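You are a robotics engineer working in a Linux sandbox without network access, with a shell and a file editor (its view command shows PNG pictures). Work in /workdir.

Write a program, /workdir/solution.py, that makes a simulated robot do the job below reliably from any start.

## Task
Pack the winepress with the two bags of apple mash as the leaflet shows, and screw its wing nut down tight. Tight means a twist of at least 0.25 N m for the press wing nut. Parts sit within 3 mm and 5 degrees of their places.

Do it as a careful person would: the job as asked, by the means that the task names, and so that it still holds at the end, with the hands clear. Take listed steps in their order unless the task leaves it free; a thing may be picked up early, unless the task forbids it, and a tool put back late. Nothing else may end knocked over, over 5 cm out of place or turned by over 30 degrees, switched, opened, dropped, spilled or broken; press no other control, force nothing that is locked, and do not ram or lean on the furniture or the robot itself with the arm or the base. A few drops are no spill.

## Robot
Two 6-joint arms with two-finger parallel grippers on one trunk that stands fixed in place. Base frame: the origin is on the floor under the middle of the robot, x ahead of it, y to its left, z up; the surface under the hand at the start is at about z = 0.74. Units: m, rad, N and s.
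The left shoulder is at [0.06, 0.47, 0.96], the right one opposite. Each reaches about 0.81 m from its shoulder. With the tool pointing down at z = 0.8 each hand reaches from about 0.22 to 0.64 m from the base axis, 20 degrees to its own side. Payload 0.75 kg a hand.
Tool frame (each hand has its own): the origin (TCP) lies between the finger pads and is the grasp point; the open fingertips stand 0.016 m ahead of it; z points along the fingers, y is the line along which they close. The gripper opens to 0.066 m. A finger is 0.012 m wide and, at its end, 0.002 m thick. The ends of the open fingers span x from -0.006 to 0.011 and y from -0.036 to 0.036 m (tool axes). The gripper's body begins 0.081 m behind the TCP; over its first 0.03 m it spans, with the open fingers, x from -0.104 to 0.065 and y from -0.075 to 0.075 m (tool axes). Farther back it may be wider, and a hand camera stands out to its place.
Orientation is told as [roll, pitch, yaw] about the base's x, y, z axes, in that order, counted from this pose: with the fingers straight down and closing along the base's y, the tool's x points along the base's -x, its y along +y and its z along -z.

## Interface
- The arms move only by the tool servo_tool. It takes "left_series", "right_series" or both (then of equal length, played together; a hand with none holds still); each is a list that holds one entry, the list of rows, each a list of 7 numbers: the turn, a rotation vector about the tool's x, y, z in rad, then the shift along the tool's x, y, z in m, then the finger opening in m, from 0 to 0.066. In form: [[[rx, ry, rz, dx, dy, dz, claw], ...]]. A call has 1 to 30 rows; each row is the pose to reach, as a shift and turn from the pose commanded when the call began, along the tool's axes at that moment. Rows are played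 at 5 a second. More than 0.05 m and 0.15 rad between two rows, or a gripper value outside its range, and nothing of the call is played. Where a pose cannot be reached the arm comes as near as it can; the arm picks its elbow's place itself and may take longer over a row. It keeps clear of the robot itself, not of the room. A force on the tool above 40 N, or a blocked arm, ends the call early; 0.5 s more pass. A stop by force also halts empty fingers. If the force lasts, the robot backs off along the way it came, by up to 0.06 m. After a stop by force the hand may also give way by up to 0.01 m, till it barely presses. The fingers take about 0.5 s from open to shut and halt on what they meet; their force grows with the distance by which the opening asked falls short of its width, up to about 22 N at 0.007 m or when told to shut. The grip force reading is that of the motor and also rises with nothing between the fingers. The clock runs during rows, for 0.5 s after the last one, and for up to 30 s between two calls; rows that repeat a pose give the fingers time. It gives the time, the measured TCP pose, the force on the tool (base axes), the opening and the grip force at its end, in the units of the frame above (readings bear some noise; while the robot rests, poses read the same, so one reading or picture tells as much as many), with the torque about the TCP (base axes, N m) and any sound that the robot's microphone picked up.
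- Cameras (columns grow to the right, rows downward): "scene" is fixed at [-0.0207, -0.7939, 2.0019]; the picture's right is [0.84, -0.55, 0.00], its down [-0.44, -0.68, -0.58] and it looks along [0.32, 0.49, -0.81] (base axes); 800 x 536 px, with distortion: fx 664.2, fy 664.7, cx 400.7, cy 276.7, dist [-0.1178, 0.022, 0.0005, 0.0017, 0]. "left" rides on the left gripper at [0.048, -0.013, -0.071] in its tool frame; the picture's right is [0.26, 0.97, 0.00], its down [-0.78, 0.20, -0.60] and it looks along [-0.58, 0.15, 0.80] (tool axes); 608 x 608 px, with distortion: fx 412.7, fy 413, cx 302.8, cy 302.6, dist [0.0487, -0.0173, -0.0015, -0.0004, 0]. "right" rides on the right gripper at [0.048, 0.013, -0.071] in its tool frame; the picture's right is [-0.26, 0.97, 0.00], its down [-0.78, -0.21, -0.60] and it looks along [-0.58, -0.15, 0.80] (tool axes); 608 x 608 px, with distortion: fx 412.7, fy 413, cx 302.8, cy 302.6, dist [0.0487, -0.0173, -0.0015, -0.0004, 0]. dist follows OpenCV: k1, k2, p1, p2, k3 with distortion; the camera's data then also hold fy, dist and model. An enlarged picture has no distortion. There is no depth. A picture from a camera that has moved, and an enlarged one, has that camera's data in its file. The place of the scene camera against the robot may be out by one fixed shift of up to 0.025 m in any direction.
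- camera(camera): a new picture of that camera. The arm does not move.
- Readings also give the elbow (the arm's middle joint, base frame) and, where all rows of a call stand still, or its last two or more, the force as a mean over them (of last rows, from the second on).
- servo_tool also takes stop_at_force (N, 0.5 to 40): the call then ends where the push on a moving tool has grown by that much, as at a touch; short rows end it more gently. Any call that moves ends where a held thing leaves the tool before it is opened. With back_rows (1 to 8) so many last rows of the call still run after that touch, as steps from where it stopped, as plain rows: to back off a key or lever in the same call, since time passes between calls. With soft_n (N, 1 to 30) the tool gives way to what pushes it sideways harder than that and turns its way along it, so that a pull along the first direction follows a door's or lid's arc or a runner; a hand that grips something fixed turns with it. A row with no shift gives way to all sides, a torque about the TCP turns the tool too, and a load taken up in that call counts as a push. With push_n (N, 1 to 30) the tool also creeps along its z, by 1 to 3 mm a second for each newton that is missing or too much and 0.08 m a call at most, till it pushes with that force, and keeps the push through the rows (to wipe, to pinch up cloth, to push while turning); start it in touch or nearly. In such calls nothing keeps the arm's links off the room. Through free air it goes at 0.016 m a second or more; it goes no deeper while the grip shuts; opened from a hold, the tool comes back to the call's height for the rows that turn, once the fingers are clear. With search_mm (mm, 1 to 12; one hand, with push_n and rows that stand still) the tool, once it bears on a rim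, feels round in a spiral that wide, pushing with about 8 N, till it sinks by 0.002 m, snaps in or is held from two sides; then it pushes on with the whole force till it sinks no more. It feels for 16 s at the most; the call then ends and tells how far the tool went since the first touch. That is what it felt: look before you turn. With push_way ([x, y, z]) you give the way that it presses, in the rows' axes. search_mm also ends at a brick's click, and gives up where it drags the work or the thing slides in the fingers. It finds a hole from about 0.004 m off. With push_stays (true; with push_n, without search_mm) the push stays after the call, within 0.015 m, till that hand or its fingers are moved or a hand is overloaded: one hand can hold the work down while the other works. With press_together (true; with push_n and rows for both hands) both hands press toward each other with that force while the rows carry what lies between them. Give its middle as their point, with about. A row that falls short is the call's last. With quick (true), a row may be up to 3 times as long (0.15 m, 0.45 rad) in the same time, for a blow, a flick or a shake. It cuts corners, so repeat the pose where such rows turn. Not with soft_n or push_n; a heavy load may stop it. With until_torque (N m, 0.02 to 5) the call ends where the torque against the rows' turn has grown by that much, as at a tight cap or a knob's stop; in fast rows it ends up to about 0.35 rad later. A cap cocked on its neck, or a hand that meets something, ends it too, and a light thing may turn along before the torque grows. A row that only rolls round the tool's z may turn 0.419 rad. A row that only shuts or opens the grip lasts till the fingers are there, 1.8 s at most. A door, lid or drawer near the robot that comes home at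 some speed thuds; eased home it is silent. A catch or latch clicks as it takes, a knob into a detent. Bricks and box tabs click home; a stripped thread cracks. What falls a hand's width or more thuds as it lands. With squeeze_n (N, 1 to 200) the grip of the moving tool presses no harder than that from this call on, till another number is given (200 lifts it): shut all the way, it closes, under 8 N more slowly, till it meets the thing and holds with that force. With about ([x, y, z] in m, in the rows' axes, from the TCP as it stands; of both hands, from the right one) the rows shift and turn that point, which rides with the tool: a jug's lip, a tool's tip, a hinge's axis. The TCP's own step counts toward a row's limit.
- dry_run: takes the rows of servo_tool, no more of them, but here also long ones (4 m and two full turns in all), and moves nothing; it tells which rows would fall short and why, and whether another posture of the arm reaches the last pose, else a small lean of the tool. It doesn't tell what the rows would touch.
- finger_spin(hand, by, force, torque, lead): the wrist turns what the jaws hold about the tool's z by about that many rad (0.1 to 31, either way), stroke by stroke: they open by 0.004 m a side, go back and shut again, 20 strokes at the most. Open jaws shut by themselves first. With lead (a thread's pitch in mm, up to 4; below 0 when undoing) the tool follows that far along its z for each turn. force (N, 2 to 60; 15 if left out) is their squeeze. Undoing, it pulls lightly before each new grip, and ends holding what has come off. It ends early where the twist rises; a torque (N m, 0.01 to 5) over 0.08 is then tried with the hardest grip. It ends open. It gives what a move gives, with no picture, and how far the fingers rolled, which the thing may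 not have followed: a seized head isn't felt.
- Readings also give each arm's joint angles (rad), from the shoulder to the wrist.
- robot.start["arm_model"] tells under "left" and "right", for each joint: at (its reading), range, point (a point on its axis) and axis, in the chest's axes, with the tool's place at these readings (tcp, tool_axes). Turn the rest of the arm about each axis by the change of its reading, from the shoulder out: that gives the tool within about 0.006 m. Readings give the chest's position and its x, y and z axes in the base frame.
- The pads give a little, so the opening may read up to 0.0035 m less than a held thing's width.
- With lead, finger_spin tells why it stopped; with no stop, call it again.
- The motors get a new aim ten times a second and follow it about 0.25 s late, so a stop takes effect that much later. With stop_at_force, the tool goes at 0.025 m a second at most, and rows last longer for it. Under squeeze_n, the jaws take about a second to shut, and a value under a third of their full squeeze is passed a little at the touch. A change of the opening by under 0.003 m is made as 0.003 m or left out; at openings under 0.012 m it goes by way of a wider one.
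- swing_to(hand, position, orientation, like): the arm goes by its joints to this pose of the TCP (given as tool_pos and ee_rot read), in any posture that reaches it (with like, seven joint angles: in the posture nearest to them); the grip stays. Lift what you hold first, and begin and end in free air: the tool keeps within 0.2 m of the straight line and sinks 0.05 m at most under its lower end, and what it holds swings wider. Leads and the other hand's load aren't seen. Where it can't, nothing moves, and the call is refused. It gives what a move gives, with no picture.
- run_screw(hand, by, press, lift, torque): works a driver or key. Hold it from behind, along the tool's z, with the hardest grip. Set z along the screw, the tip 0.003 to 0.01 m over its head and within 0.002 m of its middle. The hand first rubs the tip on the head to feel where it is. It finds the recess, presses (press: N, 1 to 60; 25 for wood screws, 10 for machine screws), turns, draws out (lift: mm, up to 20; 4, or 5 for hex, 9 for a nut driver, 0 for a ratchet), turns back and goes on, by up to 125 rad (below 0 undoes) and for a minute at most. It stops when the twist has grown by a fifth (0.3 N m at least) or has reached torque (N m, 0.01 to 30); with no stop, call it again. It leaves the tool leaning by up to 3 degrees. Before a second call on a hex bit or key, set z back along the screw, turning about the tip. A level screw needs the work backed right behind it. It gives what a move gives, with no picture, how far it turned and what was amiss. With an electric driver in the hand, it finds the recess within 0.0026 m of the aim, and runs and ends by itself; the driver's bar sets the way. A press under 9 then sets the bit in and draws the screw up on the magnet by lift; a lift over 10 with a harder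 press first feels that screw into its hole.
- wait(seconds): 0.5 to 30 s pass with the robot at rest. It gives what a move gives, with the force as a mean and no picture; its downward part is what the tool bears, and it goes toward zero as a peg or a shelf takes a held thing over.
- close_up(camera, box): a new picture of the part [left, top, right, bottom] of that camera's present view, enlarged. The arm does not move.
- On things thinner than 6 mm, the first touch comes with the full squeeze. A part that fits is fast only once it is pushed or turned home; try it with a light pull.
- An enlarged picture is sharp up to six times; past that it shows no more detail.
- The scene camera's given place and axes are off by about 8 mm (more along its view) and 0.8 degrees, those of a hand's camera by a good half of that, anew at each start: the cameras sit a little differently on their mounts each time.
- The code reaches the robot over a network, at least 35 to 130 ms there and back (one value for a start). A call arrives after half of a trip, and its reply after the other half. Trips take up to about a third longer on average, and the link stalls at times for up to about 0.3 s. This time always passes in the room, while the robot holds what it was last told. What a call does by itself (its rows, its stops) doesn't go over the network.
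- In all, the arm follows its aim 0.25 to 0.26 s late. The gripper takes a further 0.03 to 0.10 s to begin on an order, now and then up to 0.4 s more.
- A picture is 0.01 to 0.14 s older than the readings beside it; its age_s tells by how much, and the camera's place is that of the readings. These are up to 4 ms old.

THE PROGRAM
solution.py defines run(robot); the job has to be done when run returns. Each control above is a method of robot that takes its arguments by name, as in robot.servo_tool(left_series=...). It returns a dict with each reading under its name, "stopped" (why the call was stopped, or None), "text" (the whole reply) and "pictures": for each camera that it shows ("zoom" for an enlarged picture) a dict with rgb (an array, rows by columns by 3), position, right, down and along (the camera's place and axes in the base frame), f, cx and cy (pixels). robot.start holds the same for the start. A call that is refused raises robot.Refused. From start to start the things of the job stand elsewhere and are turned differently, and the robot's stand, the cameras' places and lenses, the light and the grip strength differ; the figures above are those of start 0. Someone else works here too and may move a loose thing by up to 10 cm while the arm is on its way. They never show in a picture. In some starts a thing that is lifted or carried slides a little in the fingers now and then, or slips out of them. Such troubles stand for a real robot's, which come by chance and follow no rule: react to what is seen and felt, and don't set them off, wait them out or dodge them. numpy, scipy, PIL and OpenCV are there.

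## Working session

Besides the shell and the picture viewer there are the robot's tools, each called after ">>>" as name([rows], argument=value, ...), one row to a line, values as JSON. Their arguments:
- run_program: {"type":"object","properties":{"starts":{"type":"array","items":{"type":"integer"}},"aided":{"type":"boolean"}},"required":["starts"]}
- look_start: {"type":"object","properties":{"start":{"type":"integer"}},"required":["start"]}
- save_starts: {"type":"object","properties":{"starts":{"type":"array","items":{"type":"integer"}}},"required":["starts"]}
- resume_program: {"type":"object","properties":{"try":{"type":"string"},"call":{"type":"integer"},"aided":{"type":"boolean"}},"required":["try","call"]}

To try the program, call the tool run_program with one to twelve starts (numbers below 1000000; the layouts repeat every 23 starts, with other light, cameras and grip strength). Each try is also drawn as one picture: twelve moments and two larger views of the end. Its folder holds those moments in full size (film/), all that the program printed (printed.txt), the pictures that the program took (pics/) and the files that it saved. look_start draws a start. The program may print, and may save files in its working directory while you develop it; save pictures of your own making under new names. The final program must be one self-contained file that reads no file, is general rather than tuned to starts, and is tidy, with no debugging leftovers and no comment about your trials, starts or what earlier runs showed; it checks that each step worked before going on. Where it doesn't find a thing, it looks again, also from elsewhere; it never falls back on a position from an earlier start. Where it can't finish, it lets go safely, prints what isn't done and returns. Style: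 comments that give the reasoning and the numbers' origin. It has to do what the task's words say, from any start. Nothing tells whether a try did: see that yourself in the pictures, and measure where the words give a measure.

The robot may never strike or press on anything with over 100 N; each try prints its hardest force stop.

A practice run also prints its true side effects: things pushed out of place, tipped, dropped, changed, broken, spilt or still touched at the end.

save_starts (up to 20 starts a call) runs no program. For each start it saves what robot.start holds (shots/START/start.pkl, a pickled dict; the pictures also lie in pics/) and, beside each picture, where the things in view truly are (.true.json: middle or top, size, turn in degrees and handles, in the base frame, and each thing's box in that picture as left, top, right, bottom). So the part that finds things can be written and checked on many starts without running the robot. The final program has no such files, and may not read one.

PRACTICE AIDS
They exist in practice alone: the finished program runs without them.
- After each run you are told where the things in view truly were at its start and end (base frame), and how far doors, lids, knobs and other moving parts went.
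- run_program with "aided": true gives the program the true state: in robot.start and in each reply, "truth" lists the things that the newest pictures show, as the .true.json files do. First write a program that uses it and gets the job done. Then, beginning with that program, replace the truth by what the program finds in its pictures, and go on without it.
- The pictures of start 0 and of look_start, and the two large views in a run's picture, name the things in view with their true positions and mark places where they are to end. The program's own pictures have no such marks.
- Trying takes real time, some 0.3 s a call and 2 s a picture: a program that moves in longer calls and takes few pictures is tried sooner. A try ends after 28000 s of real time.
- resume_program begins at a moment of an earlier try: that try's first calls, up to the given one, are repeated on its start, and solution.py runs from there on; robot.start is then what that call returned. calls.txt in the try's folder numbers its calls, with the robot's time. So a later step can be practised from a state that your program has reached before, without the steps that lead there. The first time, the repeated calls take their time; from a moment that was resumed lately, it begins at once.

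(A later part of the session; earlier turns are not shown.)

```bash
cd /workdir && cat src/80_job.py
```

```text
# ---------------------------------------------------------------- the job

def squared_up(lay, grasp):
    """How a part that lay so between the open fingers lies once they have shut on the site of this
    grasp: centred between the pads and turned flat against them."""
    site, across = apply(lay @ grasp, PAD), lay[:3, :3] @ unit(grasp[:3, 1] * (1, 1, 0))
    return pose(site * (1, 0, 1), turn(np.cross(across, (0, 1, 0)))) @ pose(-site) @ lay


def lined_up(thing, target):
    """The pose of a part once it is slid and turned to stand over a target; height and tilt stay."""
    now, then = (flat(*apply(at, thing.shape.middle * (1, 1, 0))[:2], 0, yaw_of(at)) for at in (thing.pose, target))
    return then @ inv(now) @ thing.pose


class Packer:
    """Brings the parts to their places, one at a time."""

    def __init__(self, bench):
        self.bench, self.twist = bench, None
        self.planner = self.errand = None
        self.detours = self.failures = 0        # since a part was last put in its place

    # -- one part

    def grasp(self, arm, thing, k):
        """Close in on a part, looking at it three times, and shut the fingers. Returns how it lies in the hand."""
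        bench, kind = self.bench, thing.kind
        grasp, width = kind.grasps[k], kind.widths[k]

        def look():
            return bench.views_of_press(arm, thing) if thing.place else [bench.look(arm, thing.middle)]

        roomy = reach_gap(bench.room(arm, [thing], alone=False), kind, thing.pose, grasp, width + ROOMY) > 4 * MM
        arm.opening = min(width + (ROOMY if roomy else NARROW + 2 * MM), WIDE_OPEN)
        bench.travel(arm, arm.joints(backed(thing.pose @ grasp, LOOK)))
        views = []
        for ahead, across in ((32 * MM, 7), (0, 3)):
            views += look()
            bench.locate(thing, views, across)
            arm.slide_to(backed(thing.pose @ grasp, ahead), within=1.2 * MM)
        bench.locate(thing, views + look(), 2)
        if norm(step_of(inv(thing.pose @ grasp) @ arm.tool())[:3]) > 1.5 * MM:
            arm.slide_to(thing.pose @ grasp, within=1.2 * MM)
        if arm.force[2] > BEARING:              # fingertips that stand on the table would dig in as they shut
            arm.slide_to(shifted(arm.tool(), 1.5 * MM * UP), 0.15, free=False)
        arm.set_fingers(0)
        if not -8 * MM < arm.width - width < 3 * MM or arm.width < EMPTY:
            raise Trouble(f"the fingers closed to {arm.width / MM:.0f} mm on the {kind.name}")
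        lay = squared_up(inv(arm.tool()) @ thing.pose, grasp)
        # Which way up a fallen block lies, 22 or 24 mm wide, the fingers tell better than pictures.
        if kind is BLOCKS and kind.true[k] and (arm.width > 21.9 * MM) != (width > 23 * MM):
            lay = lay @ pose(BLOCK.middle, about(0, np.pi / 2)) @ pose(-BLOCK.middle)
        return lay

    def hold(self, arm, thing, lay):
        arm.load, arm.grip, arm.gripped, arm.grip_seen = thing, lay, lay, 0.85
        self.errand, thing.place = thing.place, None

    def check_load(self, arm):
        """A black part may not stand out between the black fingers, so look again from higher up."""
        for _ in range(3):
            if self.bench.see_load(arm, [self.bench.look(arm, arm.tool()[:3, 3])]):
                return
            arm.slide_to(shifted(arm.tool(arm.goal), 12 * MM * UP), 0.2)
        raise Trouble(f"the {arm.load.kind.name} does not lie in the hand as it should")

    def take(self, arm, k, thing):
        self.bench.park(arm.twin)
        self.hold(arm, thing, self.grasp(arm, thing, k))
        arm.slide_to(shifted(arm.tool(arm.goal), lift_of(thing.kind) * UP), 0.2, within=6 * MM)
        self.check_load(arm)

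    def hand_over(self, giver, at, k):
        bench, taker = self.bench, giver.twin
        bench.travel(giver, giver.joints(at @ inv(giver.grip)))
        self.check_load(giver)
        lay = self.grasp(taker, giver.load, k)
        self.hold(taker, self.let_go(giver, NARROW), lay)
        giver.slide_to(backed(giver.tool(giver.goal), LOOK), 0.25)
        self.check_load(taker)
        bench.park(giver)

    def guide(self, arm, target, within):
        """Bring the held part to a pose, correcting by what the cameras see there. Returns False
        if it has shifted in the fingers, as it does when it catches on something."""
        grip = arm.grip
        for _ in range(3):
            arm.slide_to(target @ inv(arm.grip), 0.2, within=0.7 * within)
            self.bench.see_load(arm, self.bench.views_of_press(arm))
            if offset(arm.load.shape, grip, arm.grip) > 4 * MM:
                return False
            if offset(arm.load.shape, arm.load.pose, lined_up(arm.load, target)) < within:
                break
        return True

    def entry(self, place, target):
        """Pins and boards have to find their way into the basket halves as these really stand."""
        middle, baskets = apply(target, place.kind.shape.middle), [t for t in self.bench.things if t.place and t.kind is BASKETS]
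        if len(baskets) < 2 or place.kind not in (PINS, BOARDS):
            return target
        drifts = np.array([apply(t.pose @ inv(t.place.frame), middle) - middle for t in baskets]) * (1, 1, 0)
        skew = np.cross([t.place.frame[:3, 0] for t in baskets], drifts).sum(0) / (2 * SOCKET[0] * MM)
        return pose(middle + drifts.mean(0), turn(skew * (place.kind is PINS))) @ pose(-middle) @ target

    def lead_in(self, arm, place, turned_by, way):
        """Follow the way into a place, going back one stage whenever the part catches."""
        stage = 0
        for _ in range(len(way) + 6):
            smooth = self.guide(arm, self.entry(place, place.target(turned_by, *way[stage])), 1.0 * MM if stage else 2.5 * MM)
            stage = stage + 1 if smooth else max(stage - 1, 0)
            if stage == len(way):
                return
        raise Trouble(f"the {place.kind.name} keeps catching on its way in")

    def press_home(self, arm, target):
        """Lower the held part onto its seat. Where it is held up, circle with a light push till it sinks.
        A pin whose prongs are over half in sinks by itself, so there the fingers needn't get right down."""
        for radius in (0, 2 * MM, 3 * MM, 4 * MM):
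            high = arm.load.pose[2, 3] - target[2, 3]
            if radius:
                angles = np.linspace(0, 4 * np.pi, 17)[1:]
                circle = np.c_[np.cos(angles), np.sin(angles), np.zeros(16)] * radius * np.sin(angles / 4)[:, None]
                tools = np.array([shifted(target @ inv(arm.grip), shift + max(high - 4 * MM, -MM) * UP) for shift in circle])
                arm.follow(arm.joints(tools), 0.04, free=False)
                high = (arm.tool() @ arm.grip)[2, 3] - target[2, 3]
            for _ in range(8):
                arm.slide_to(shifted(target, max(high - 5 * MM, -MM) * UP) @ inv(arm.grip), 0.15, free=False)
                before, high = high, (arm.tool() @ arm.grip)[2, 3] - target[2, 3]
                if before < 4 * MM or before - high < 2 * MM:
                    break
            self.bench.see_load(arm, self.bench.views_of_press(arm))
            if arm.load.pose[2, 3] - target[2, 3] < (10 if arm.load.kind is PINS else 4.5) * MM:
                return
        raise Trouble(f"the {arm.load.kind.name} does not go home")

    def centre(self, arm, target):
        """Pressing home leaves a part a millimetre or two off. Ease it a hair off its seat and correct that."""
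        load, height = arm.load, arm.load.pose[2, 3] + 1.5 * MM
        for _ in range(4):
            wanted = lined_up(load, target)
            if offset(load.shape, load.pose, wanted) < 0.9 * MM:
                return
            arm.slide_to(shifted(wanted, (height - wanted[2, 3]) * UP) @ inv(arm.grip), 0.15, within=0.7 * MM)
            self.bench.see_load(arm, self.bench.views_of_press(arm))

    def let_go(self, arm, spare):
        thing, arm.load = arm.load, None
        thing.expect(arm.tool() @ arm.grip)
        arm.set_fingers(arm.width + 2 * MM + spare)
        return thing

    def start_thread(self, arm, place, turned_by):
        """Give the nut up to a quarter turn. If the arm is stopped in that, the nut is on its thread all the same."""
        for twist in np.arange(1, 7) * 15 * DEG:
            tool = place.target(turned_by - twist, 0, -3 * MM) @ inv(arm.grip)
            if arm.line(tool) is None or arm.line(backed(tool, LOOK), tool) is None:
                return
            try:
                arm.slide_to(tool, free=False)
            except Trouble:
                return arm.anchor()

    def put(self, arm, place, turned_by):
        bench, kind, way = self.bench, place.kind, place.kind.way
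        if self.errand is place:                # it was only lifted off its seat, to be put in anew
            way = [(0, lift_of(kind)), way[-1]]
        else:
            bench.travel(arm, arm.joints(place.target(turned_by, *way[0]) @ inv(arm.grip)))
        arm.load.expect(arm.tool() @ arm.grip)
        bench.watch(arm, np.array([place.target(turned_by, out, up) for out, up in (*way, (0, 0))]))
        bench.see_load(arm, bench.views_of_press(arm))
        self.lead_in(arm, place, turned_by, way)
        self.press_home(arm, self.entry(place, place.target(turned_by)))
        if kind is NUTS:
            self.start_thread(arm, place, turned_by)
        else:
            self.centre(arm, place.target(turned_by))
        self.leave(arm, place)
        self.detours = self.failures = 0

    def set_straight(self, arm, k, thing):
        """Slide a part that rests a little off its place."""
        bench, place = self.bench, thing.place
        bench.park(arm.twin)
        self.hold(arm, thing, self.grasp(arm, thing, k))
        bench.watch(arm, thing.pose[None])
        bench.see_load(arm, bench.views_of_press(arm))
        self.centre(arm, place.target(place.nearest_turn(thing.pose)))
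        self.leave(arm, place)

    def leave(self, arm, place):
        thing, views = self.let_go(arm, NARROW), []
        thing.place, thing.inspected, thing.resting, thing.checked = place, thing.pose, False, False
        thing.times_put += 1
        for back in (30 * MM, 40 * MM):
            arm.slide_to(backed(arm.tool(arm.goal), back), 0.25)
            views += self.bench.views_of_press(arm, thing)
        if not self.bench.inspect(thing, views):
            raise Trouble(f"the {thing.kind.name} is not seen in its place")

    def set_down(self, arm, rests):
        """Set the load down on the table in the first of these ways that can be done, if any."""
        bench, spots = self.bench, ((self.planner.stopover(arm, *rest), rest[1]) for rest in rests)
        at, fall = next((spot for spot in spots if spot[0] is not None), (None, None))
        if at is None:
            return False
        bench.travel(arm, arm.joints(shifted(at, LIFT * UP) @ inv(arm.grip)))
        bench.see_load(arm, [bench.look(arm, at[:3, 3])])
        arm.slide_to(shifted(at, 3 * MM * UP) @ inv(arm.grip), 0.2, within=2 * MM)
        arm.slide_to(shifted(at, -2 * MM * UP) @ inv(arm.grip), 0.15, free=False)
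        thing = self.let_go(arm, ROOMY - 2 * MM)
        thing.expect(at @ fall)
        arm.slide_to(backed(arm.tool(arm.goal), LOOK))
        if thing.upright and thing.kind is not PINS:
            bench.locate(thing, [bench.look(arm, thing.middle)], 4)
        else:
            bench.lose(thing)                   # it may have settled any way
        return True

    def deliver(self, arm):
        """Put the load in its place. If this hand can't, set it down for a better grasp or pass it on."""
        for _ in range(3):
            offer = self.planner.place(arm)
            if offer:
                return self.put(arm, *offer)
            self.detours += 1
            if self.set_down(arm, arm.load.kind.rests):
                return None
            offer = self.planner.meeting(arm)
            if offer is None:
                break
            self.hand_over(arm, *offer)
            arm = arm.twin
        raise Trouble(f"the {arm.load.kind.name} can't be brought to its place as it is held")

    def choose(self, things, places, limit):
        self.planner = Planner(self.bench, things, places, np.clip(2 * (self.failures - 1), 0, 5))
        return self.planner.pick(limit)

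    def shove(self, things):
        shoves = (Shove(self.bench, thing) for thing in things if not thing.place)
        shove = next((shove for shove in shoves if shove.offer), None)
        if shove is None:
            raise Trouble(f"no hand gets at a {things[0].kind.name}")
        shove.carry_out()

    def bring_one(self, places):
        kind = places[0].kind
        things = [t for t in self.bench.things if t.kind is kind and t.place in (None, *places)]
        if not things:
            raise Trouble(f"no {kind.name} is in sight")
        offer = self.choose(things, places, np.inf if self.detours else 7.5)
        if offer is None:
            return self.shove(things)
        arm, k, thing = offer
        if thing.slides_home:
            self.set_straight(arm, k, thing)
        else:
            self.take(arm, k, thing)
            self.deliver(arm)

    def take_off(self, thing):
        """Take a part out of the press again, the way it went in, and set it down."""
        place, turned_by = thing.place, thing.place.nearest_turn(thing.pose)
        if thing.kind is NUTS:
            self.twist = None
            Crank(self.bench, thing, -1).undo(place.frame[2, 3] + PITCH)
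        offer = self.choose([thing], [place], 0)
        if offer is None:
            raise Trouble(f"no grasp gets the {thing.kind.name} out again")
        self.take(*offer)
        arm = offer[0]
        for out, up in (stage for stage in thing.kind.way[::-1] if stage[1] >= lift_of(thing.kind)):
            arm.slide_to(shifted(arm.tool(arm.goal), (place.target(turned_by, out, up) - thing.pose)[:3, 3]), 0.2)
            thing.expect(arm.tool(arm.goal) @ arm.grip)
        self.unload(arm)

    # -- after a mishap

    def draw_back(self, arm):
        """Get an empty hand clear of whatever it may be near, and park it."""
        if abs(arm.goal - arm.parked).max() > 0.1:
            if arm.width > EMPTY:
                arm.set_fingers(max(arm.opening, arm.width + NARROW))
            back = arm.line(backed(arm.tool(), 50 * MM))
            if back is not None:
                arm.follow(back[1:], 0.3)
            self.bench.park(arm)

    def unload(self, arm):
        """Lift the load clear and set it down: as it should rest, else as it hangs, else with the hand more upright."""
        raised = arm.line(shifted(arm.tool(), lift_of(arm.load.kind) * UP))
        if raised is not None:
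            arm.follow(raised[1:], 0.2)
        self.bench.see_load(arm, [self.bench.look(arm, arm.tool()[:3, 3])])
        fingers = arm.tool()[:3, 2]
        righting = unit(np.cross(UP, fingers)) * np.arccos(-fingers[2])
        hanging = [(turn(share * righting) @ arm.load.pose[:3, :3], np.eye(4)) for share in (0, 0.3, 0.6, 1)]
        if not self.set_down(arm, [*arm.load.kind.rests, *hanging]):
            raise Trouble(f"there is no free spot for the {arm.load.kind.name}")

    def free_hands(self):
        bench = self.bench
        for arm in bench.arms:
            if not arm.anchored:
                bench.mishaps.append(arm.tool()[:3, 3])
                arm.anchor()
            if arm.load:
                arm.set_fingers(0)
                if arm.width < EMPTY:
                    bench.lose(self.let_go(arm, 0))
        for arm in sorted(bench.arms, key=lambda arm: arm.load is not None):
            if arm.load:
                self.unload(arm)
            self.draw_back(arm)

    def recover(self):
        self.free_hands()
        self.bench.survey()

    # -- the whole job

    def above(self, place):
        """The parts that later steps have put in, the last step's first."""
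        index = next(index for index, step in enumerate(self.bench.steps) if place in step)
        return [t for step in self.bench.steps[:index:-1] for t in self.bench.things if t.place in step]

    def sits_well(self, thing):
        """A fresh part is held to about half the tolerance, since later steps may nudge it. One that has others
        on it is held to what the pictures' own error leaves. The more often it was put, the more is let pass."""
        above = self.above(thing.place)
        if any(t.kind is not PINS for t in above):
            return thing.place.miss(thing.inspected) < min(0.78 + 0.03 * len(above), 0.92) + 0.03 * thing.times_put
        return thing.resting and thing.place.miss(thing.pose, fresh=True) < 0.45 + 0.1 * thing.times_put

    def open_places(self):
        """Those of the first step that has any."""
        steps = ([p for p in step if not any(t.place is p and self.sits_well(t) for t in self.bench.things)] for step in self.bench.steps)
        return next(filter(None, steps), [])

    def screw_down(self):
        for thing in self.bench.things:
            thing.checked = False
        self.twist = Crank(self.bench, next(t for t in self.bench.things if t.kind is NUTS), 1).screw_down()

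    def see_to(self, places):
        """Pins are always within reach, and they leave a basket half play enough to slide it.
        Anything else that lies on a faulty part has to come off first."""
        kind, above = places[0].kind, self.above(places[0])
        slight = all(any(t.place is p and t.slides_home and t.times_put < 4 for t in self.bench.things) for p in places)
        if not above or kind is PINS or slight and kind is BASKETS and above[0].kind is PINS:
            self.bring_one(places)
        else:
            self.take_off(above[0])

    def next_move(self):
        """Do what comes next, but first find what is lost and check each step that seems finished.
        Returns whether there was anything left to do."""
        bench = self.bench
        if bench.mishaps or any(map(bench.missing, KINDS)) or not bench.undisturbed():
            bench.survey()
        places = self.open_places()
        step = next((step for step in bench.steps if places and places[0] in step), [])
        if any(t.place and not t.checked and t.place not in step and t.kind is not NUTS for t in bench.things):
            bench.check_press()
        elif places:
            self.see_to(places)
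        elif self.twist:
            return False
        else:
            self.screw_down()
        return True

    def pack(self):
        """Make move after move, putting things in order after each mishap, for as long as there is hope."""
        shaken, most, moves = False, 0, 0
        while moves < 45:
            placed = sum(thing.place is not None for thing in self.bench.things)
            moves, most = (0, placed) if placed > most else (moves + 1, most)
            try:
                if shaken:
                    self.recover()
                elif not self.next_move():
                    return
                shaken = False
            except Trouble as trouble:
                print(f"Trying again: {trouble}.")
                shaken, self.failures = True, self.failures + 1
        raise Trouble("it did not work out after many tries")

    def stand_back(self):
        for _ in range(3):
            try:
                return self.free_hands()
            except Trouble as trouble:
                print(f"Could not draw back: {trouble}.")

    def report(self):
        for places in self.bench.steps[:-1]:
            for place in places:
                if not any(t.place is place and t.resting and place.miss(t.inspected) < 1 for t in self.bench.things):
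                    print(f"Not done: a {place.kind.name} is not in its place.")
        print(f"The wing nut is tight, at about {self.twist:.2f} N m." if self.twist else "Not done: the wing nut is not tight.")


def run(robot):
    bench, packer = Bench(robot), None
    try:
        bench.set_up()
        packer = Packer(bench)
        packer.pack()
    except Trouble as trouble:
        print(f"Stopping: {trouble}.")
    if packer:
        packer.stand_back()
        packer.report()
    else:
        print("Not done: nothing has been packed.")
```

```bash
cd /workdir && ls runs | tail -20; ls runs/034_start11500 | grep -v '\.jpg' | head -20; grep -h TRIAL runs/034_*/log.txt | sed 's/^[^T]*TRIAL//' | sort -k8,8n -k6,6n | head -70
```

```text
031_start9201
031_start9205
031_start9208
032_start6901
033_start6901
033_start6905
033_start6924
033_start6928
033_start6947
033_start6951
034_start11501
034_start11504
034_start11505
034_start11508
034_start11511
034_start11513
035_start11505
035_start11508
035_start11511
035_start11513
 up 1 end -1 edge 19 F 4 fork 20 drop 18 quick 0 radial -0.5 lean 0 side 0 Fz 10 moved -2 0 -> lies 1
 up 1 end -1 edge 19 F 4 fork 20 drop 18 quick 1 radial -0.9 lean -12 side -0 Fz 15 moved -2 0 -> lies 1
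 up 1 end -1 edge 19 F 4 fork 20 drop 6 quick 0 radial -0.8 lean 0 side 0 Fz 15 moved 4 -2 -> lies 1
 up 1 end -1 edge 19 F 4 fork 20 drop 6 quick 0 radial -0.9 lean -12 side 0 Fz 15 moved -2 -0 -> lies 1
 up 1 end -1 edge 19 F 4 fork 4 drop 6 quick 0 radial -0.5 lean 0 side 0 Fz 12 moved 1 -1 -> lies 1
 up 1 end -1 edge 19 F 4 fork 4 drop 6 quick 1 radial -0.5 lean 0 side 0 Fz 9 moved 0 0 -> lies 1
 up 1 end -1 edge 19 F 4 fork 4 drop 6 quick 1 radial -0.9 lean -12 side 0 Fz 16 moved -1 0 -> lies 1
 up 1 end -1 edge 19 F 4 fork 4 drop 6 quick 1 radial -0.9 lean -12 side 0 Fz 16 moved 0 -1 -> lies 1
 up 1 end 1 edge 19 F 4 fork 20 drop 18 quick 1 radial -0.5 lean 0 side 0 Fz 10 moved -1 1 -> lies 1
 up 1 end 1 edge 19 F 4 fork 20 drop 6 quick 1 radial -0.7 lean 0 side 0 Fz 10 moved 1 0 -> lies 1
 up 1 end 1 edge 19 F 4 fork 20 drop 6 quick 1 radial -0.9 lean 0 side 0 Fz 11 moved -2 0 -> lies 1
 up 1 end 1 edge 19 F 4 fork 4 drop 6 quick 0 radial 0.2 lean 0 side 0 Fz 11 moved 5 7 -> lies 1
 up 1 end 1 edge 19 F 4 fork 4 drop 6 quick 0 radial 0.7 lean 0 side 12 Fz 12 moved 54 0 -> STANDS
 up 1 end -1 edge 23 F 4 fork 20 drop 18 quick 0 radial -0.8 lean -12 side 0 Fz 11 moved -1 0 -> lies 1
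 up 1 end -1 edge 23 F 4 fork 4 drop 18 quick 1 radial -0.9 lean -12 side -0 Fz 17 moved -1 -1 -> lies 1
 up 1 end 1 edge 23 F 4 fork 20 drop 6 quick 0 radial 0.3 lean 0 side 0 Fz 11 moved -1 -1 -> lies 1
 up 1 end 1 edge 23 F 4 fork 4 drop 6 quick 0 radial -0.8 lean 0 side 0 Fz 10 moved -0 -1 -> lies 1
 up 1 end -1 edge 27 F 4 fork 20 drop 18 quick 0 radial 0.5 lean 0 side 24 Fz 10 moved 54 -1 -> STANDS
 up 1 end -1 edge 27 F 4 fork 4 drop 18 quick 0 radial -0.9 lean 0 side 0 Fz 15 moved -2 -1 -> lies 1
 up 1 end -1 edge 27 F 4 fork 4 drop 6 quick 1 radial -0.5 lean 0 side 0 Fz 10 moved -1 1 -> lies 1
 up 1 end -1 edge 27 F 4 fork 4 drop 6 quick 1 radial -0.8 lean -12 side 0 Fz 13 moved -0 2 -> lies 1
 up 1 end 1 edge 27 F 4 fork 20 drop 6 quick 1 radial -0.9 lean -12 side 0 Fz 14 moved -0 1 -> lies 1
 up 1 end -1 edge 19 F 8 fork 4 drop 6 quick 0 radial -0.5 lean 0 side 0 Fz 17 moved -1 0 -> lies 1
 up 1 end -1 edge 19 F 8 fork 4 drop 6 quick 1 radial -0.8 lean 0 side 0 Fz 18 moved 0 0 -> lies 1
 up 1 end 1 edge 19 F 8 fork 20 drop 6 quick 0 radial -0.8 lean 0 side 0 Fz 15 moved -1 0 -> lies 1
 up 1 end 1 edge 19 F 8 fork 20 drop 6 quick 0 radial -0.9 lean -12 side -0 Fz 20 moved 0 0 -> lies 1
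 up 1 end 1 edge 19 F 8 fork 20 drop 6 quick 0 radial -1.0 lean -12 side -0 Fz 19 moved -2 -0 -> lies 1
 up 1 end 1 edge 19 F 8 fork 4 drop 6 quick 1 radial 0.3 lean 0 side 0 Fz 18 moved 55 2 -> STANDS
 up 1 end -1 edge 23 F 8 fork 4 drop 6 quick 0 radial -0.9 lean -12 side 0 Fz 18 moved -2 0 -> lies 1
 up 1 end 1 edge 23 F 8 fork 20 drop 6 quick 0 radial 0.3 lean 0 side 12 Fz 15 moved 2 2 -> lies 1
 up 1 end 1 edge 23 F 8 fork 20 drop 6 quick 1 radial -0.8 lean 0 side 0 Fz 18 moved -0 2 -> lies 1
 up 1 end -1 edge 27 F 8 fork 20 drop 6 quick 0 radial -0.7 lean 0 side 0 Fz 11 moved -2 1 -> lies 1
 up 1 end -1 edge 27 F 8 fork 20 drop 6 quick 0 radial -0.9 lean 0 side 0 Fz 18 moved -2 -1 -> lies 1
 up 1 end -1 edge 27 F 8 fork 20 drop 6 quick 1 radial -0.9 lean -12 side 0 Fz 15 moved -1 -0 -> lies 1
 up 1 end -1 edge 27 F 8 fork 4 drop 18 quick 0 radial -0.7 lean 0 side 0 Fz 17 moved -1 -1 -> lies 1
 up 1 end 1 edge 27 F 8 fork 20 drop 18 quick 0 radial 0.3 lean 0 side 0 Fz 14 moved -1 1 -> lies 1
 up 1 end 1 edge 27 F 8 fork 20 drop 18 quick 1 radial 0.3 lean 0 side 12 Fz 18 moved 54 2 -> STANDS
 up 1 end 1 edge 27 F 8 fork 4 drop 18 quick 0 radial -0.8 lean 0 side 0 Fz 15 moved 0 -1 -> lies 1
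 up 1 end 1 edge 27 F 8 fork 4 drop 18 quick 0 radial 0.1 lean 0 side 0 Fz 19 moved 53 -1 -> STANDS
 up 1 end 1 edge 27 F 8 fork 4 drop 6 quick 0 radial -0.8 lean 0 side 0 Fz 14 moved 2 1 -> lies 1
 up 1 end -1 edge 19 F 13 fork 20 drop 6 quick 0 radial -0.5 lean 0 side 0 Fz 25 moved -2 -0 -> lies 1
 up 1 end -1 edge 19 F 13 fork 20 drop 6 quick 0 radial 0.6 lean 0 side 0 Fz 21 moved 2 -2 -> lies 1
 up 1 end -1 edge 19 F 13 fork 4 drop 6 quick 0 radial -0.9 lean -12 side -0 Fz 22 moved 51 -1 -> STANDS
 up 1 end 1 edge 19 F 13 fork 20 drop 18 quick 0 radial -0.9 lean 0 side 0 Fz 23 moved -2 1 -> lies 1
 up 1 end 1 edge 19 F 13 fork 20 drop 18 quick 0 radial -1.0 lean -12 side 0 Fz 23 moved 53 -1 -> STANDS
 up 1 end 1 edge 19 F 13 fork 20 drop 6 quick 0 radial -0.8 lean 0 side 0 Fz 19 moved -1 -0 -> lies 1
 up 1 end 1 edge 19 F 13 fork 20 drop 6 quick 0 radial -0.9 lean -12 side 0 Fz 23 moved 53 -2 -> STANDS
 up 1 end 1 edge 19 F 13 fork 20 drop 6 quick 0 radial -0.9 lean 0 side 0 Fz 23 moved -1 -1 -> lies 1
 up 1 end 1 edge 19 F 13 fork 20 drop 6 quick 0 radial 0.3 lean 0 side 12 Fz 18 moved 56 3 -> STANDS
 up 1 end 1 edge 19 F 13 fork 4 drop 18 quick 0 radial -0.8 lean 0 side 0 Fz 22 moved 53 -2 -> STANDS
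 up 1 end -1 edge 23 F 13 fork 20 drop 18 quick 0 radial -0.5 lean 0 side 0 Fz 23 moved -2 -1 -> lies 1
 up 1 end -1 edge 23 F 13 fork 20 drop 18 quick 0 radial -0.9 lean 0 side 0 Fz 20 moved 52 -2 -> STANDS
 up 1 end -1 edge 23 F 13 fork 20 drop 18 quick 1 radial -0.7 lean 0 side 0 Fz 20 moved 52 -2 -> STANDS
 up 1 end -1 edge 23 F 13 fork 20 drop 6 quick 0 radial -0.9 lean -12 side -0 Fz 19 moved -2 0 -> lies 1
 up 1 end -1 edge 23 F 13 fork 4 drop 18 quick 1 radial -0.9 lean 0 side 0 Fz 20 moved -1 1 -> lies 1
 up 1 end -1 edge 23 F 13 fork 4 drop 6 quick 1 radial -0.5 lean 0 side 0 Fz 25 moved -2 -0 -> lies 1
 up 1 end 1 edge 23 F 13 fork 4 drop 18 quick 0 radial 0.2 lean 0 side 0 Fz 24 moved 54 -0 -> STANDS
 up 1 end 1 edge 23 F 13 fork 4 drop 6 quick 0 radial -0.8 lean 0 side 0 Fz 22 moved -1 1 -> lies 1
 up 1 end 1 edge 23 F 13 fork 4 drop 6 quick 0 radial -0.9 lean -12 side -0 Fz 24 moved -2 -0 -> lies 1
 up 1 end -1 edge 27 F 13 fork 20 drop 18 quick 1 radial -0.5 lean 0 side 0 Fz 23 moved -2 -1 -> lies 1
 up 1 end -1 edge 27 F 13 fork 4 drop 18 quick 0 radial -0.9 lean -12 side 0 Fz 20 moved 2 1 -> lies 1
 up 1 end -1 edge 27 F 13 fork 4 drop 18 quick 1 radial -0.5 lean 0 side 0 Fz 17 moved 1 -2 -> lies 1
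 up 1 end 1 edge 27 F 13 fork 20 drop 18 quick 0 radial -0.8 lean 0 side 0 Fz 18 moved 3 -1 -> lies 1
 up 1 end 1 edge 27 F 13 fork 20 drop 18 quick 0 radial 0.6 lean 0 side 0 Fz 19 moved 55 2 -> STANDS
 up 1 end 1 edge 27 F 13 fork 20 drop 6 quick 0 radial -0.8 lean 0 side 0 Fz 20 moved 1 0 -> lies 1
 up 1 end 1 edge 27 F 13 fork 4 drop 18 quick 0 radial -0.6 lean 0 side 0 Fz 20 moved 54 -2 -> STANDS
 up 1 end 1 edge 27 F 13 fork 4 drop 6 quick 0 radial 0.6 lean 0 side 0 Fz 21 moved -2 1 -> lies 1ls: cannot access 'runs/034_start11500': No such file or directory
```

```bash
cd /workdir && ls runs/034_start11501 | grep -v '\.jpg' | head -20; ls bak; grep -l "PRESSURE" -r /tmp/bash_jobs.*/ 2>/dev/null | head; ls -t /tmp/bash_jobs.*/ | head -3; ls /tmp/bash_jobs.*/$(ls -t /tmp/bash_jobs.*/ | head -1)
```

```text
calls.txt
exam_140.pkl
exam_163.pkl
exam_189.pkl
exam_229.pkl
exam_247.pkl
exam_277.pkl
exam_299.pkl
exam_326.pkl
exam_350.pkl
exam_91.pkl
film
film.png
log.txt
moves.pkl
pics
printed.txt
solution.py
state_113.pkl
state_247.pkl
01
02
03
04
05
06
07
08
09
688eba8c6445
pid
stderr
stdout
waiter
```

```bash
cd /workdir && cat src/35_view.py src/45_search.py
```

```text
# ---------------------------------------------------------------- pictures

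def colour_table():
    """The chance of each colour class for every RGB value, in steps of 4. Each class has its
    usual log(R/G) and log(G/B), and how common it is, at five levels of log brightness."""
    levels = (3.0, 4.0, 4.7, 5.3, 5.55)
    palette = {GREEN: ((-.17, -.17, -.17, -.10, -.06), (.33, .32, .27, .19, .13), (.1, .6, 2., 2., 1.), 0.75),
               RED: ((1.85, 1.5, 1.05, .65, .6), (.15, .28, .21, .10, .10), (2., 2., 2., .3, .0), 3.0),
               WOOD: ((.50, .39, .31, .14, .04), (.80, .68, .53, .34, .15), (.3, .7, 1., 1.5, 1.5), 1.1),
               BROWN: ((.68, .52, .42, .26, .18), (.85, .69, .57, .44, .35), (.3, 1., 1.2, .4, .1), 1.1),
               CLOTH: ((.18, .14, .11, .08, .03), (.45, .36, .29, .19, .06), (.0, .1, .7, 1.5, 1.5), 1.0),
               PAPER: ((.08, .08, .07, .05, .01), (.08, .08, .08, .05, .01), (.0, .0, .3, 1.2, 1.2), 1.0),
               BLACK: ((.10, .08, .05, .04, .02), (.13, .09, .05, .02, .01), (1.5, 1.5, .7, .1, .1), 1.0)}
    logs = np.log(np.indices((64, 64, 64), np.float32) * 4 + 9.5)
    bright = logs.mean(0)
    spread = np.interp(bright, levels, (0.16, 0.09, 0.065, 0.05, 0.04))
    density = np.full((64, 64, 64, OTHER + 1), 2e-3, np.float32)
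    for colour, (red, yellow, common, wider) in palette.items():
        red, yellow, common = (np.interp(bright, levels, row) for row in (red, yellow, common))
        miss = ((logs[0] - logs[1] - red) / wider) ** 2 + ((logs[1] - logs[2] - yellow) / 1.25) ** 2
        density[..., colour] += common * np.exp(-0.5 * miss / spread ** 2)
    return density / density.sum(-1, keepdims=True)


COLOURS = colour_table()
# Pale wood, brown wood, cloth and paper shade into one another, and black iron shines white in
# places. So a pixel of one class (row) counts in part for another (column).
ALIKE = np.eye(OTHER + 1, dtype=np.float32)
ALIKE[WOOD, BROWN] = ALIKE[BROWN, WOOD] = 0.7
ALIKE[WOOD, CLOTH] = ALIKE[CLOTH, WOOD] = ALIKE[CLOTH, PAPER] = ALIKE[PAPER, CLOTH] = 0.6
ALIKE[PAPER, BLACK] = ALIKE[PAPER, WOOD] = ALIKE[BLACK, PAPER] = 0.4


def colour_chances(rgb):
    index = rgb.astype(np.uint8) >> 2
    return COLOURS[index[..., 0], index[..., 1], index[..., 2]]


class View:
    """One picture, freed of lens distortion, and the camera that took it."""

    def __init__(self, picture, camera):
        self.focal, self.centre = picture["f"], np.array([picture["cx"], picture["cy"]])
        self.camera, self.gain = camera, 1.0        # gain: pixels to a millimetre where it matters
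        self.blockers, self.riders = [], []         # parts of the robot in the room, and on the camera
        rgb = np.asarray(picture["rgb"], np.uint8)
        self.size = np.array(rgb.shape[1::-1])
        if picture.get("dist") is not None:
            lens, plain = (np.array([[self.focal, 0, self.centre[0]], [0, fy, self.centre[1]], [0, 0, 1]])
                           for fy in (picture.get("fy", self.focal), self.focal))
            maps = cv2.initUndistortRectifyMap(lens, np.array(picture["dist"], float), None, plain,
                                               tuple(self.size), cv2.CV_32FC1)
            rgb = cv2.remap(rgb, *maps, cv2.INTER_CUBIC, borderMode=cv2.BORDER_REPLICATE)
        self.rgb = cv2.GaussianBlur(rgb.astype(np.float32), (0, 0), 0.7)

    @property
    def hiders(self):
        return self.blockers + [Body(b.shape, self.camera.pose @ b.pose) for b in self.riders]

    def flatten(self, seen):
        return seen[..., :2] / np.maximum(seen[..., 2:], 1e-3) * self.focal + self.centre

    def project(self, points):
        return self.flatten(apply(inv(self.camera.pose), points))

    def rays(self, pixels):
        plane = (np.asarray(pixels, float) - self.centre) / self.focal
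        return unit(np.concatenate([plane, np.ones_like(plane[..., :1])], -1)) @ self.camera.pose[:3, :3].T

    def on_level(self, pixels, height):
        origin, rays = self.camera.pose[:3, 3], self.rays(pixels)
        return origin + rays * (height - origin[2]) / np.minimum(rays[..., 2:], -1e-3)

    def grid(self, stride):
        return np.stack(np.meshgrid(*(np.arange(0, n, stride) for n in self.size)), -1)

    def inside(self, pixels, margin=0):
        return ((pixels >= margin) & (pixels <= self.size - 1 - margin)).all(-1)


def stated_pose(picture):
    return pose(picture["position"], square([picture[k] for k in ("right", "down", "along")]))


def stitched(whole, tiles, camera):
    """One view at twice the size, with enlarged pictures of the same camera pasted in."""
    view = View(whole, camera)
    view.rgb = cv2.resize(view.rgb, None, fx=2, fy=2, interpolation=cv2.INTER_LINEAR)
    view.focal, view.centre, view.size = 2 * view.focal, 2 * view.centre + 0.5, 2 * view.size
    for tile in (View(picture, camera) for picture in tiles):
        scale = view.focal / tile.focal
        cv2.warpAffine(tile.rgb, np.c_[scale * np.eye(2), view.centre - scale * tile.centre], tuple(view.size),
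                       view.rgb, borderMode=cv2.BORDER_TRANSPARENT)
    return view


# ---------------------------------------------------------------- finding things anew

class Evidence:
    """What one view says for and against a thing of each colour standing within `area`
    (x0, x1, y0, y1). What the robot hides, or a known body accounts for, says nothing."""

    def __init__(self, view, known, area):
        self.view, self.top, self.area = view, area, area + np.array([0.02, -0.05, 0.05, -0.05])
        origin = view.camera.pose[:3, 3]
        away = min(norm(view.on_level(view.centre, TABLE) - origin), 2 * (origin[2] - TABLE))
        self.stride = max(int(round(2 * MM * view.focal / away)), 1)
        self.cell = self.stride * away / view.focal
        self.like = np.dstack([shrunk(layer, self.stride) for layer in np.dsplit(colour_chances(view.rgb), 2)]) @ ALIKE
        self.account_for(known)

    def account_for(self, known):
        view, size = self.view, self.like.shape[:2]
        rays = view.rays(cell_middles(size, self.stride).reshape(-1, 2))
        depth, body, _, colour, _ = (x.reshape(*size, -1) for x in trace(known + view.hiders, view.camera.pose[:3, 3], rays))
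        self.rays, self.depth = rays, np.where(body >= len(known), 0, depth).ravel()
        plain = np.where(colour == PAPER, 1 - self.like[..., GREEN, None], np.take_along_axis(self.like, colour, 2))
        plain = np.where(body >= len(known), 1, np.minimum(1.3 * plain, 1) * (body >= 0))[..., 0]
        self.open = 1 - ndimage.maximum_filter(plain, 3).astype(np.float32)
        ends = (view.camera.pose[:3, 3] + rays.reshape(*size, 3) * depth)[..., :2]
        self.on_top = ((ends > self.top[::2]) & (ends < self.top[1::2])).all(-1)

    def matches(self, shape, period=2 * np.pi, tries=20):
        """The best few (score, pose) for a shape that stands upright on the table."""
        view, area, colours = self.view, self.area, np.unique(shape.colour)
        coarse = max(int(round(shape.radius / 30 / self.cell)), 1)
        stride, radius = coarse * self.stride, shape.radius / (coarse * self.cell)
        # Inside the outline the right colour counts 1, the bare table -1 and any other thing -0.4;
        # just outside it the table counts 1 and the thing's main colour -1.
        green, own = self.like[..., GREEN], self.like[..., shape.colour[0]]
        layers = [1.4 * self.like[..., c] - 0.6 * green - 0.4 for c in colours] + [green - own]
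        layers = shrunk(np.dstack(layers) * self.open[..., None], coarse)
        spots = view.on_level(cell_middles(layers.shape[:2], stride), TABLE + shape.middle[2])
        within = ((spots[..., :2] > area[::2]) & (spots[..., :2] < area[1::2])).all(-1)
        crowd = cv2.GaussianBlur(shrunk(self.like[..., colours].max(-1) * self.open, coarse) * within, (0, 0), 0.25 * radius)
        peaks = (crowd == ndimage.maximum_filter(crowd, int(0.6 * radius) | 1)) & (crowd > 0.1) & within
        found = []
        for spot in spots[peaks][np.argsort(-crowd[peaks])[:tries]]:
            yaws = np.arange(0, period, 15 * DEG)
            for reach in (0.7 * radius, 0.15 * radius):
                options = [self.slide(shape, pose(spot, about(2, yaw)) @ pose(-shape.middle), layers, stride, int(reach) + 1)
                           + (yaw,) for yaw in yaws]
                score, spot, yaw = max(options, key=lambda option: option[0])
                yaws = yaw + np.linspace(-10, 10, 5) * DEG
            if ((spot[:2] > area[::2]) & (spot[:2] < area[1::2])).all():
                found.append((score, pose(spot, about(2, yaw)) @ pose(-shape.middle)))
        return sorted(found, key=lambda match: -match[0])

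    def slide(self, shape, at, layers, stride, reach):
        """Draw the shape at a pose and slide the drawing over the picture: best score and place."""
        view, centre = self.view, apply(at, shape.middle)
        outline = view.project(apply(at, shape.corners)) / stride
        low, high = np.floor(outline.min(0)).astype(int) - 3, np.ceil(outline.max(0)).astype(int) + 3
        if (high - low).max() > 200:
            return -1.0, centre
        grid = cell_middles((high - low)[::-1], stride) + low * stride
        depth, piece, _ = shape.cast(apply(inv(at), view.camera.pose[:3, 3]), view.rays(grid.reshape(-1, 2)) @ at[:3, :3])
        labels = np.where(depth < np.inf, shape.colour[piece], -1).reshape(grid.shape[:2])
        inside = labels >= 0
        rim = ndimage.binary_dilation(inside, iterations=3) & ~inside
        drawing = np.dstack([0.6 * (labels == c) / max(inside.sum(), 1) for c in np.unique(shape.colour)]
                            + [0.4 * rim / max(rim.sum(), 1)])
        window = cv2.warpAffine(layers, np.c_[np.eye(2), reach - low], tuple(map(int, high - low + 2 * reach)),
                                flags=cv2.INTER_NEAREST)
        _, score, _, best = cv2.minMaxLoc(cv2.matchTemplate(window, drawing.astype(np.float32), cv2.TM_CCORR))
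        return score, view.on_level(view.project(centre) + (np.array(best) - reach) * stride, centre[2])

    def stray(self, shape):
        """Per cell: how much it has of the shape's colours, and how much of that nothing known
        accounts for. Beyond the table there may be any colour."""
        own = self.like[..., np.unique(shape.colour)].max(-1)
        return own, own * self.open * self.on_top

    def leads(self, shape):
        """Spots on the table where the most of a shape's colours is unaccounted for."""
        spots = self.view.on_level(cell_middles(self.open.shape, self.stride), TABLE + shape.half.min())
        within = ((spots[..., :2] > self.area[::2] - (0.015, 0)) & (spots[..., :2] < self.area[1::2])).all(-1)
        radius = shape.radius / self.cell
        crowd = cv2.GaussianBlur(self.stray(shape)[1] * within, (0, 0), 0.4 * radius)
        peaks = (crowd == ndimage.maximum_filter(crowd, int(2 * radius) | 1)) & (crowd > 0.08)
        return list(spots[peaks][np.argsort(-crowd[peaks])[:3]])

    def cover(self, shape, points):
        """For clouds [pose, point, xyz] of a shape: the area that each covers of its stray colours,
        less what it covers of other colours."""
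        view, (own, stray) = self.view, self.stray(shape)
        coarse = max(int(round(shape.radius / 9 / self.cell)), 1)
        gain = shrunk(stray - (1 - own), coarse)
        seen = (points - view.camera.pose[:3, 3].astype(np.float32)) @ view.camera.pose[:3, :3].astype(np.float32)
        u, v = np.moveaxis(view.flatten(seen) / (self.stride * coarse), -1, 0)
        shown = (u >= 0) & (u < gain.shape[1]) & (v >= 0) & (v < gain.shape[0])
        u, v = u * shown, v * shown
        shown &= norm(seen) < self.depth[(v * coarse).astype(int) * own.shape[1] + (u * coarse).astype(int)] + 3 * MM
        cells = np.sort(np.where(shown, v.astype(int) * gain.shape[1] + u.astype(int), -1), 1)
        return (gain.ravel()[cells] * (np.diff(cells, prepend=-1) > 0)).sum(1) * (coarse * self.cell) ** 2


@lru_cache
def hull_faces(shape):
    """The faces that a shape can lie on: their outward normals, distances from its middle and shares of the area."""
    hull = ConvexHull(shape.corners - shape.middle)
    first, face = np.unique(hull.equations.round(4) + 0.0, axis=0, return_index=True, return_inverse=True)[1:]
    sizes = np.bincount(face.ravel(), norm(np.cross(*np.diff(hull.points[hull.simplices], axis=1).swapaxes(0, 1))))
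    return hull.equations[first, :3], -hull.equations[first, 3], sizes / sizes.sum()


def tipping(down):
    """The least rotations that make these directions point down."""
    return Rotation.from_quat(np.concatenate([np.cross(down, -UP) + (1e-9, 0, 0), 1 - down[..., 2:]], -1))


def settled(shape, at):
    """A pose that is nearly that of lying on the table, made exactly so."""
    normals, heights, shares = hull_faces(shape)
    face = (np.log(shares) + 50 * normals @ -at[2, :3]).argmax()
    if normals[face] @ -at[2, :3] < np.cos(20 * DEG) or apply(at, shape.corners)[:, 2].min() > TABLE + 12 * MM:
        return at
    rot = tipping(at[:3, :3] @ normals[face]).as_matrix() @ at[:3, :3]
    return pose((*apply(at, shape.middle)[:2], TABLE + heights[face]), rot) @ pose(-shape.middle)


def tumbled(shape, evidences, spot, chance):
    """Poses near a spot, in any attitude, at which a shape covers its stray colours in all the views.
    Thousands are tried at random, most of them lying on a face of the shape's hull, and the best
    are improved by ever smaller random steps."""
    cloud, (normals, depths, shares), seeds = shape.cloud(shape.radius / 9) - shape.middle, hull_faces(shape), []
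    faces = chance.choice(len(shares), (len(evidences), 3000), p=shares)
    for evidence, heights in zip(evidences, depths[faces]):
        origin, rays = evidence.view.camera.pose[:3, 3], evidence.rays
        near = norm(origin + rays * evidence.depth[:, None] - spot) < 0.17
        odds = evidence.stray(shape)[1].ravel().astype(float) ** 3 * near + 1e-9
        cells = chance.choice(len(rays), len(heights), p=odds / odds.sum())
        seeds.append(origin + rays[cells] * (evidence.depth[cells] - heights / np.maximum(-rays[cells, 2], 0.3))[:, None])
    middles = np.vstack(seeds) + chance.normal(0, 0.2 * shape.radius, (faces.size, 3)) * (1, 1, 0)
    level = tipping(unit(normals[faces.ravel()] + chance.normal(0, 0.6, middles.shape) * (chance.random((faces.size, 1)) < 0.3)))

    def rated(middles, rots):
        points = carry(pose(middles, rots.as_matrix()), cloud)
        sunk = np.maximum(TABLE - points[..., 2].min(1), 0)[:, None] * UP
        return sum(e.cover(shape, points + sunk[:, None].astype(np.float32)) for e in evidences), middles + sunk, rots

    scores, middles, rots = rated(middles, Rotation.from_rotvec(chance.uniform(0, 2 * np.pi, (len(middles), 1)) * UP) * level)
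    best = np.argsort(-scores)[:40]
    for size in np.geomspace(0.5, 0.06, 16):
        parents = np.repeat(best, 24)
        steps = chance.normal(0, size, (len(parents), 6)) * chance.random((len(parents), 1))
        steps[::24] = 0
        scores, middles, rots = rated(middles[parents] + 0.4 * shape.radius * steps[:, :3], Rotation.from_rotvec(steps[:, 3:]) * rots[parents])
        best = scores.reshape(-1, 24).argmax(1) + np.arange(0, len(parents), 24)
    best, found = best[np.argsort(-scores[best])], []
    for at in pose(middles[best], rots[best].as_matrix()) @ pose(-shape.middle):
        if all(offset(shape, at, other) > 0.4 * shape.radius for other in found):
            found.append(at)
    return found[:8]


def shrunk(image, stride):
    rows, columns = (n // stride for n in image.shape[:2])
    return cv2.resize(image[:rows * stride, :columns * stride], (columns, rows), interpolation=cv2.INTER_AREA)


def cell_middles(size, stride):
    return (np.dstack(np.indices(size)[::-1]) + 0.5) * stride - 0.5


def table_area(view):
    """The rectangle (x0, x1, y0, y1) that the green top covers."""
    green = ndimage.binary_opening(shrunk(colour_chances(view.rgb)[..., GREEN], 4) > 0.7, iterations=3)
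    patches, _ = ndimage.label(green)
    sizes = np.bincount(patches.ravel())
    spots = view.on_level(cell_middles(green.shape, 4)[green & (sizes[patches] > 0.03 * green.sum())], TABLE)
    return np.percentile(spots[:, :2], (0.1, 99.9), axis=0).T.ravel()
```

```bash
cd /workdir && grep -n -A22 "def carry_out" runs/034_start11501/solution.py | head -40; grep -n "TOPPLE = " runs/034_start11501/solution.py runs/033_start6901/solution.py; grep -n "quick" runs/034_start11501/solution.py
```

```text
2139:    def carry_out(self):
2140-        bench, thing, (arm, tools, travel) = self.bench, self.thing, self.offer
2141-        bench.park(arm.twin)
2142-        arm.opening, own, views = FORK, inv(thing.pose), []
2143-        bench.travel(arm, arm.joints(tools[0]))
2144-        for tool in (backed(tools[1], 30 * MM), tools[1]):
2145-            views.append(bench.look(arm, thing.middle))
2146-            bench.locate(thing, views, 5)
2147-            # The stroke follows the part as it is seen now, but keeps level.
2148-            change = thing.pose @ own
2149-            change = flat(*thing.middle[:2], 0, yaw_of(change)) @ flat(*-apply(inv(change), thing.middle)[:2])
2150-            arm.slide_to(change @ tool, within=1.5 * MM)
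2151-        path = arm.joints(change @ tools[2:-1])
2152-        if len(path) == 1:
2153-            arm.follow(path, 0.12, free=False, stop_at_force=25)
2154-        else:
2155-            for q, pace in zip(path, (0.08, 9)):
2156-                arm.follow([q - PRESSURE * jacobian(q)[2] / STIFFNESS], pace, free=False, **(FLICK if pace > 1 else {}))
2157-        arm.slide_to(change @ tools[-1])
2158-        thing.expect(shifted(thing.pose, travel))
2159-        bench.lose(thing)
2160-
2161-
runs/034_start11501/solution.py:2087:TOPPLE = np.array([(0, 8), (0, 0), (88, -18)]) * MM
runs/034_start11501/solution.py:2804:            TOPPLE = np.array([(0, 8), (0, 0), (88, -drop)]) * MM; FLICK = dict(quick=True) if quick else {}
runs/033_start6901/solution.py:2087:TOPPLE = np.array([(0, 8), (0, -5), (88, -18)]) * MM
runs/033_start6901/solution.py:2817:    TOPPLE = np.array([[(0, 8), (0, -5), (88, -18)], [(0, 8), (0, -5), (60, -16)], [(0, 8), (0, -5), (80, -22)]][_v]) * MM; FLICK = dict(quick=True) if _v else {}
959:            aims += list(np.linspace(aims[-1], aim, int(strides(np.array([aims[-1], aim]))[0] / (2.7 if options.get('quick') else 0.96)) + 2)[1:])
2803:            EDGE, PRESSURE, FORK, drop, quick = rng.choice((19, 23, 27)) * MM, rng.choice((4, 8, 13)), rng.choice((4, 20)) * MM, rng.choice((6, 18)), rng.random() < .3
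2804:            TOPPLE = np.array([(0, 8), (0, 0), (88, -drop)]) * MM; FLICK = dict(quick=True) if quick else {}
2827:                note('TRIAL up %.0f end %.0f edge %.0f F %d fork %.0f drop %d quick %d radial %.1f lean %.0f side %.0f Fz %.0f moved %.0f %.0f -> %s' % (up, end, EDGE / MM, PRESSURE, FORK / MM, drop, quick, f @ rad, np.arcsin(z @ f) / DEG, np.arcsin(z @ np.cross(UP, f)) / DEG, _D.strokes[0], (new.middle - at) @ f / MM, (new.middle - at) @ np.cross(UP, f) / MM, 'STANDS' if new.upright else 'lies %.0f' % new.pose[2, 0]))
```

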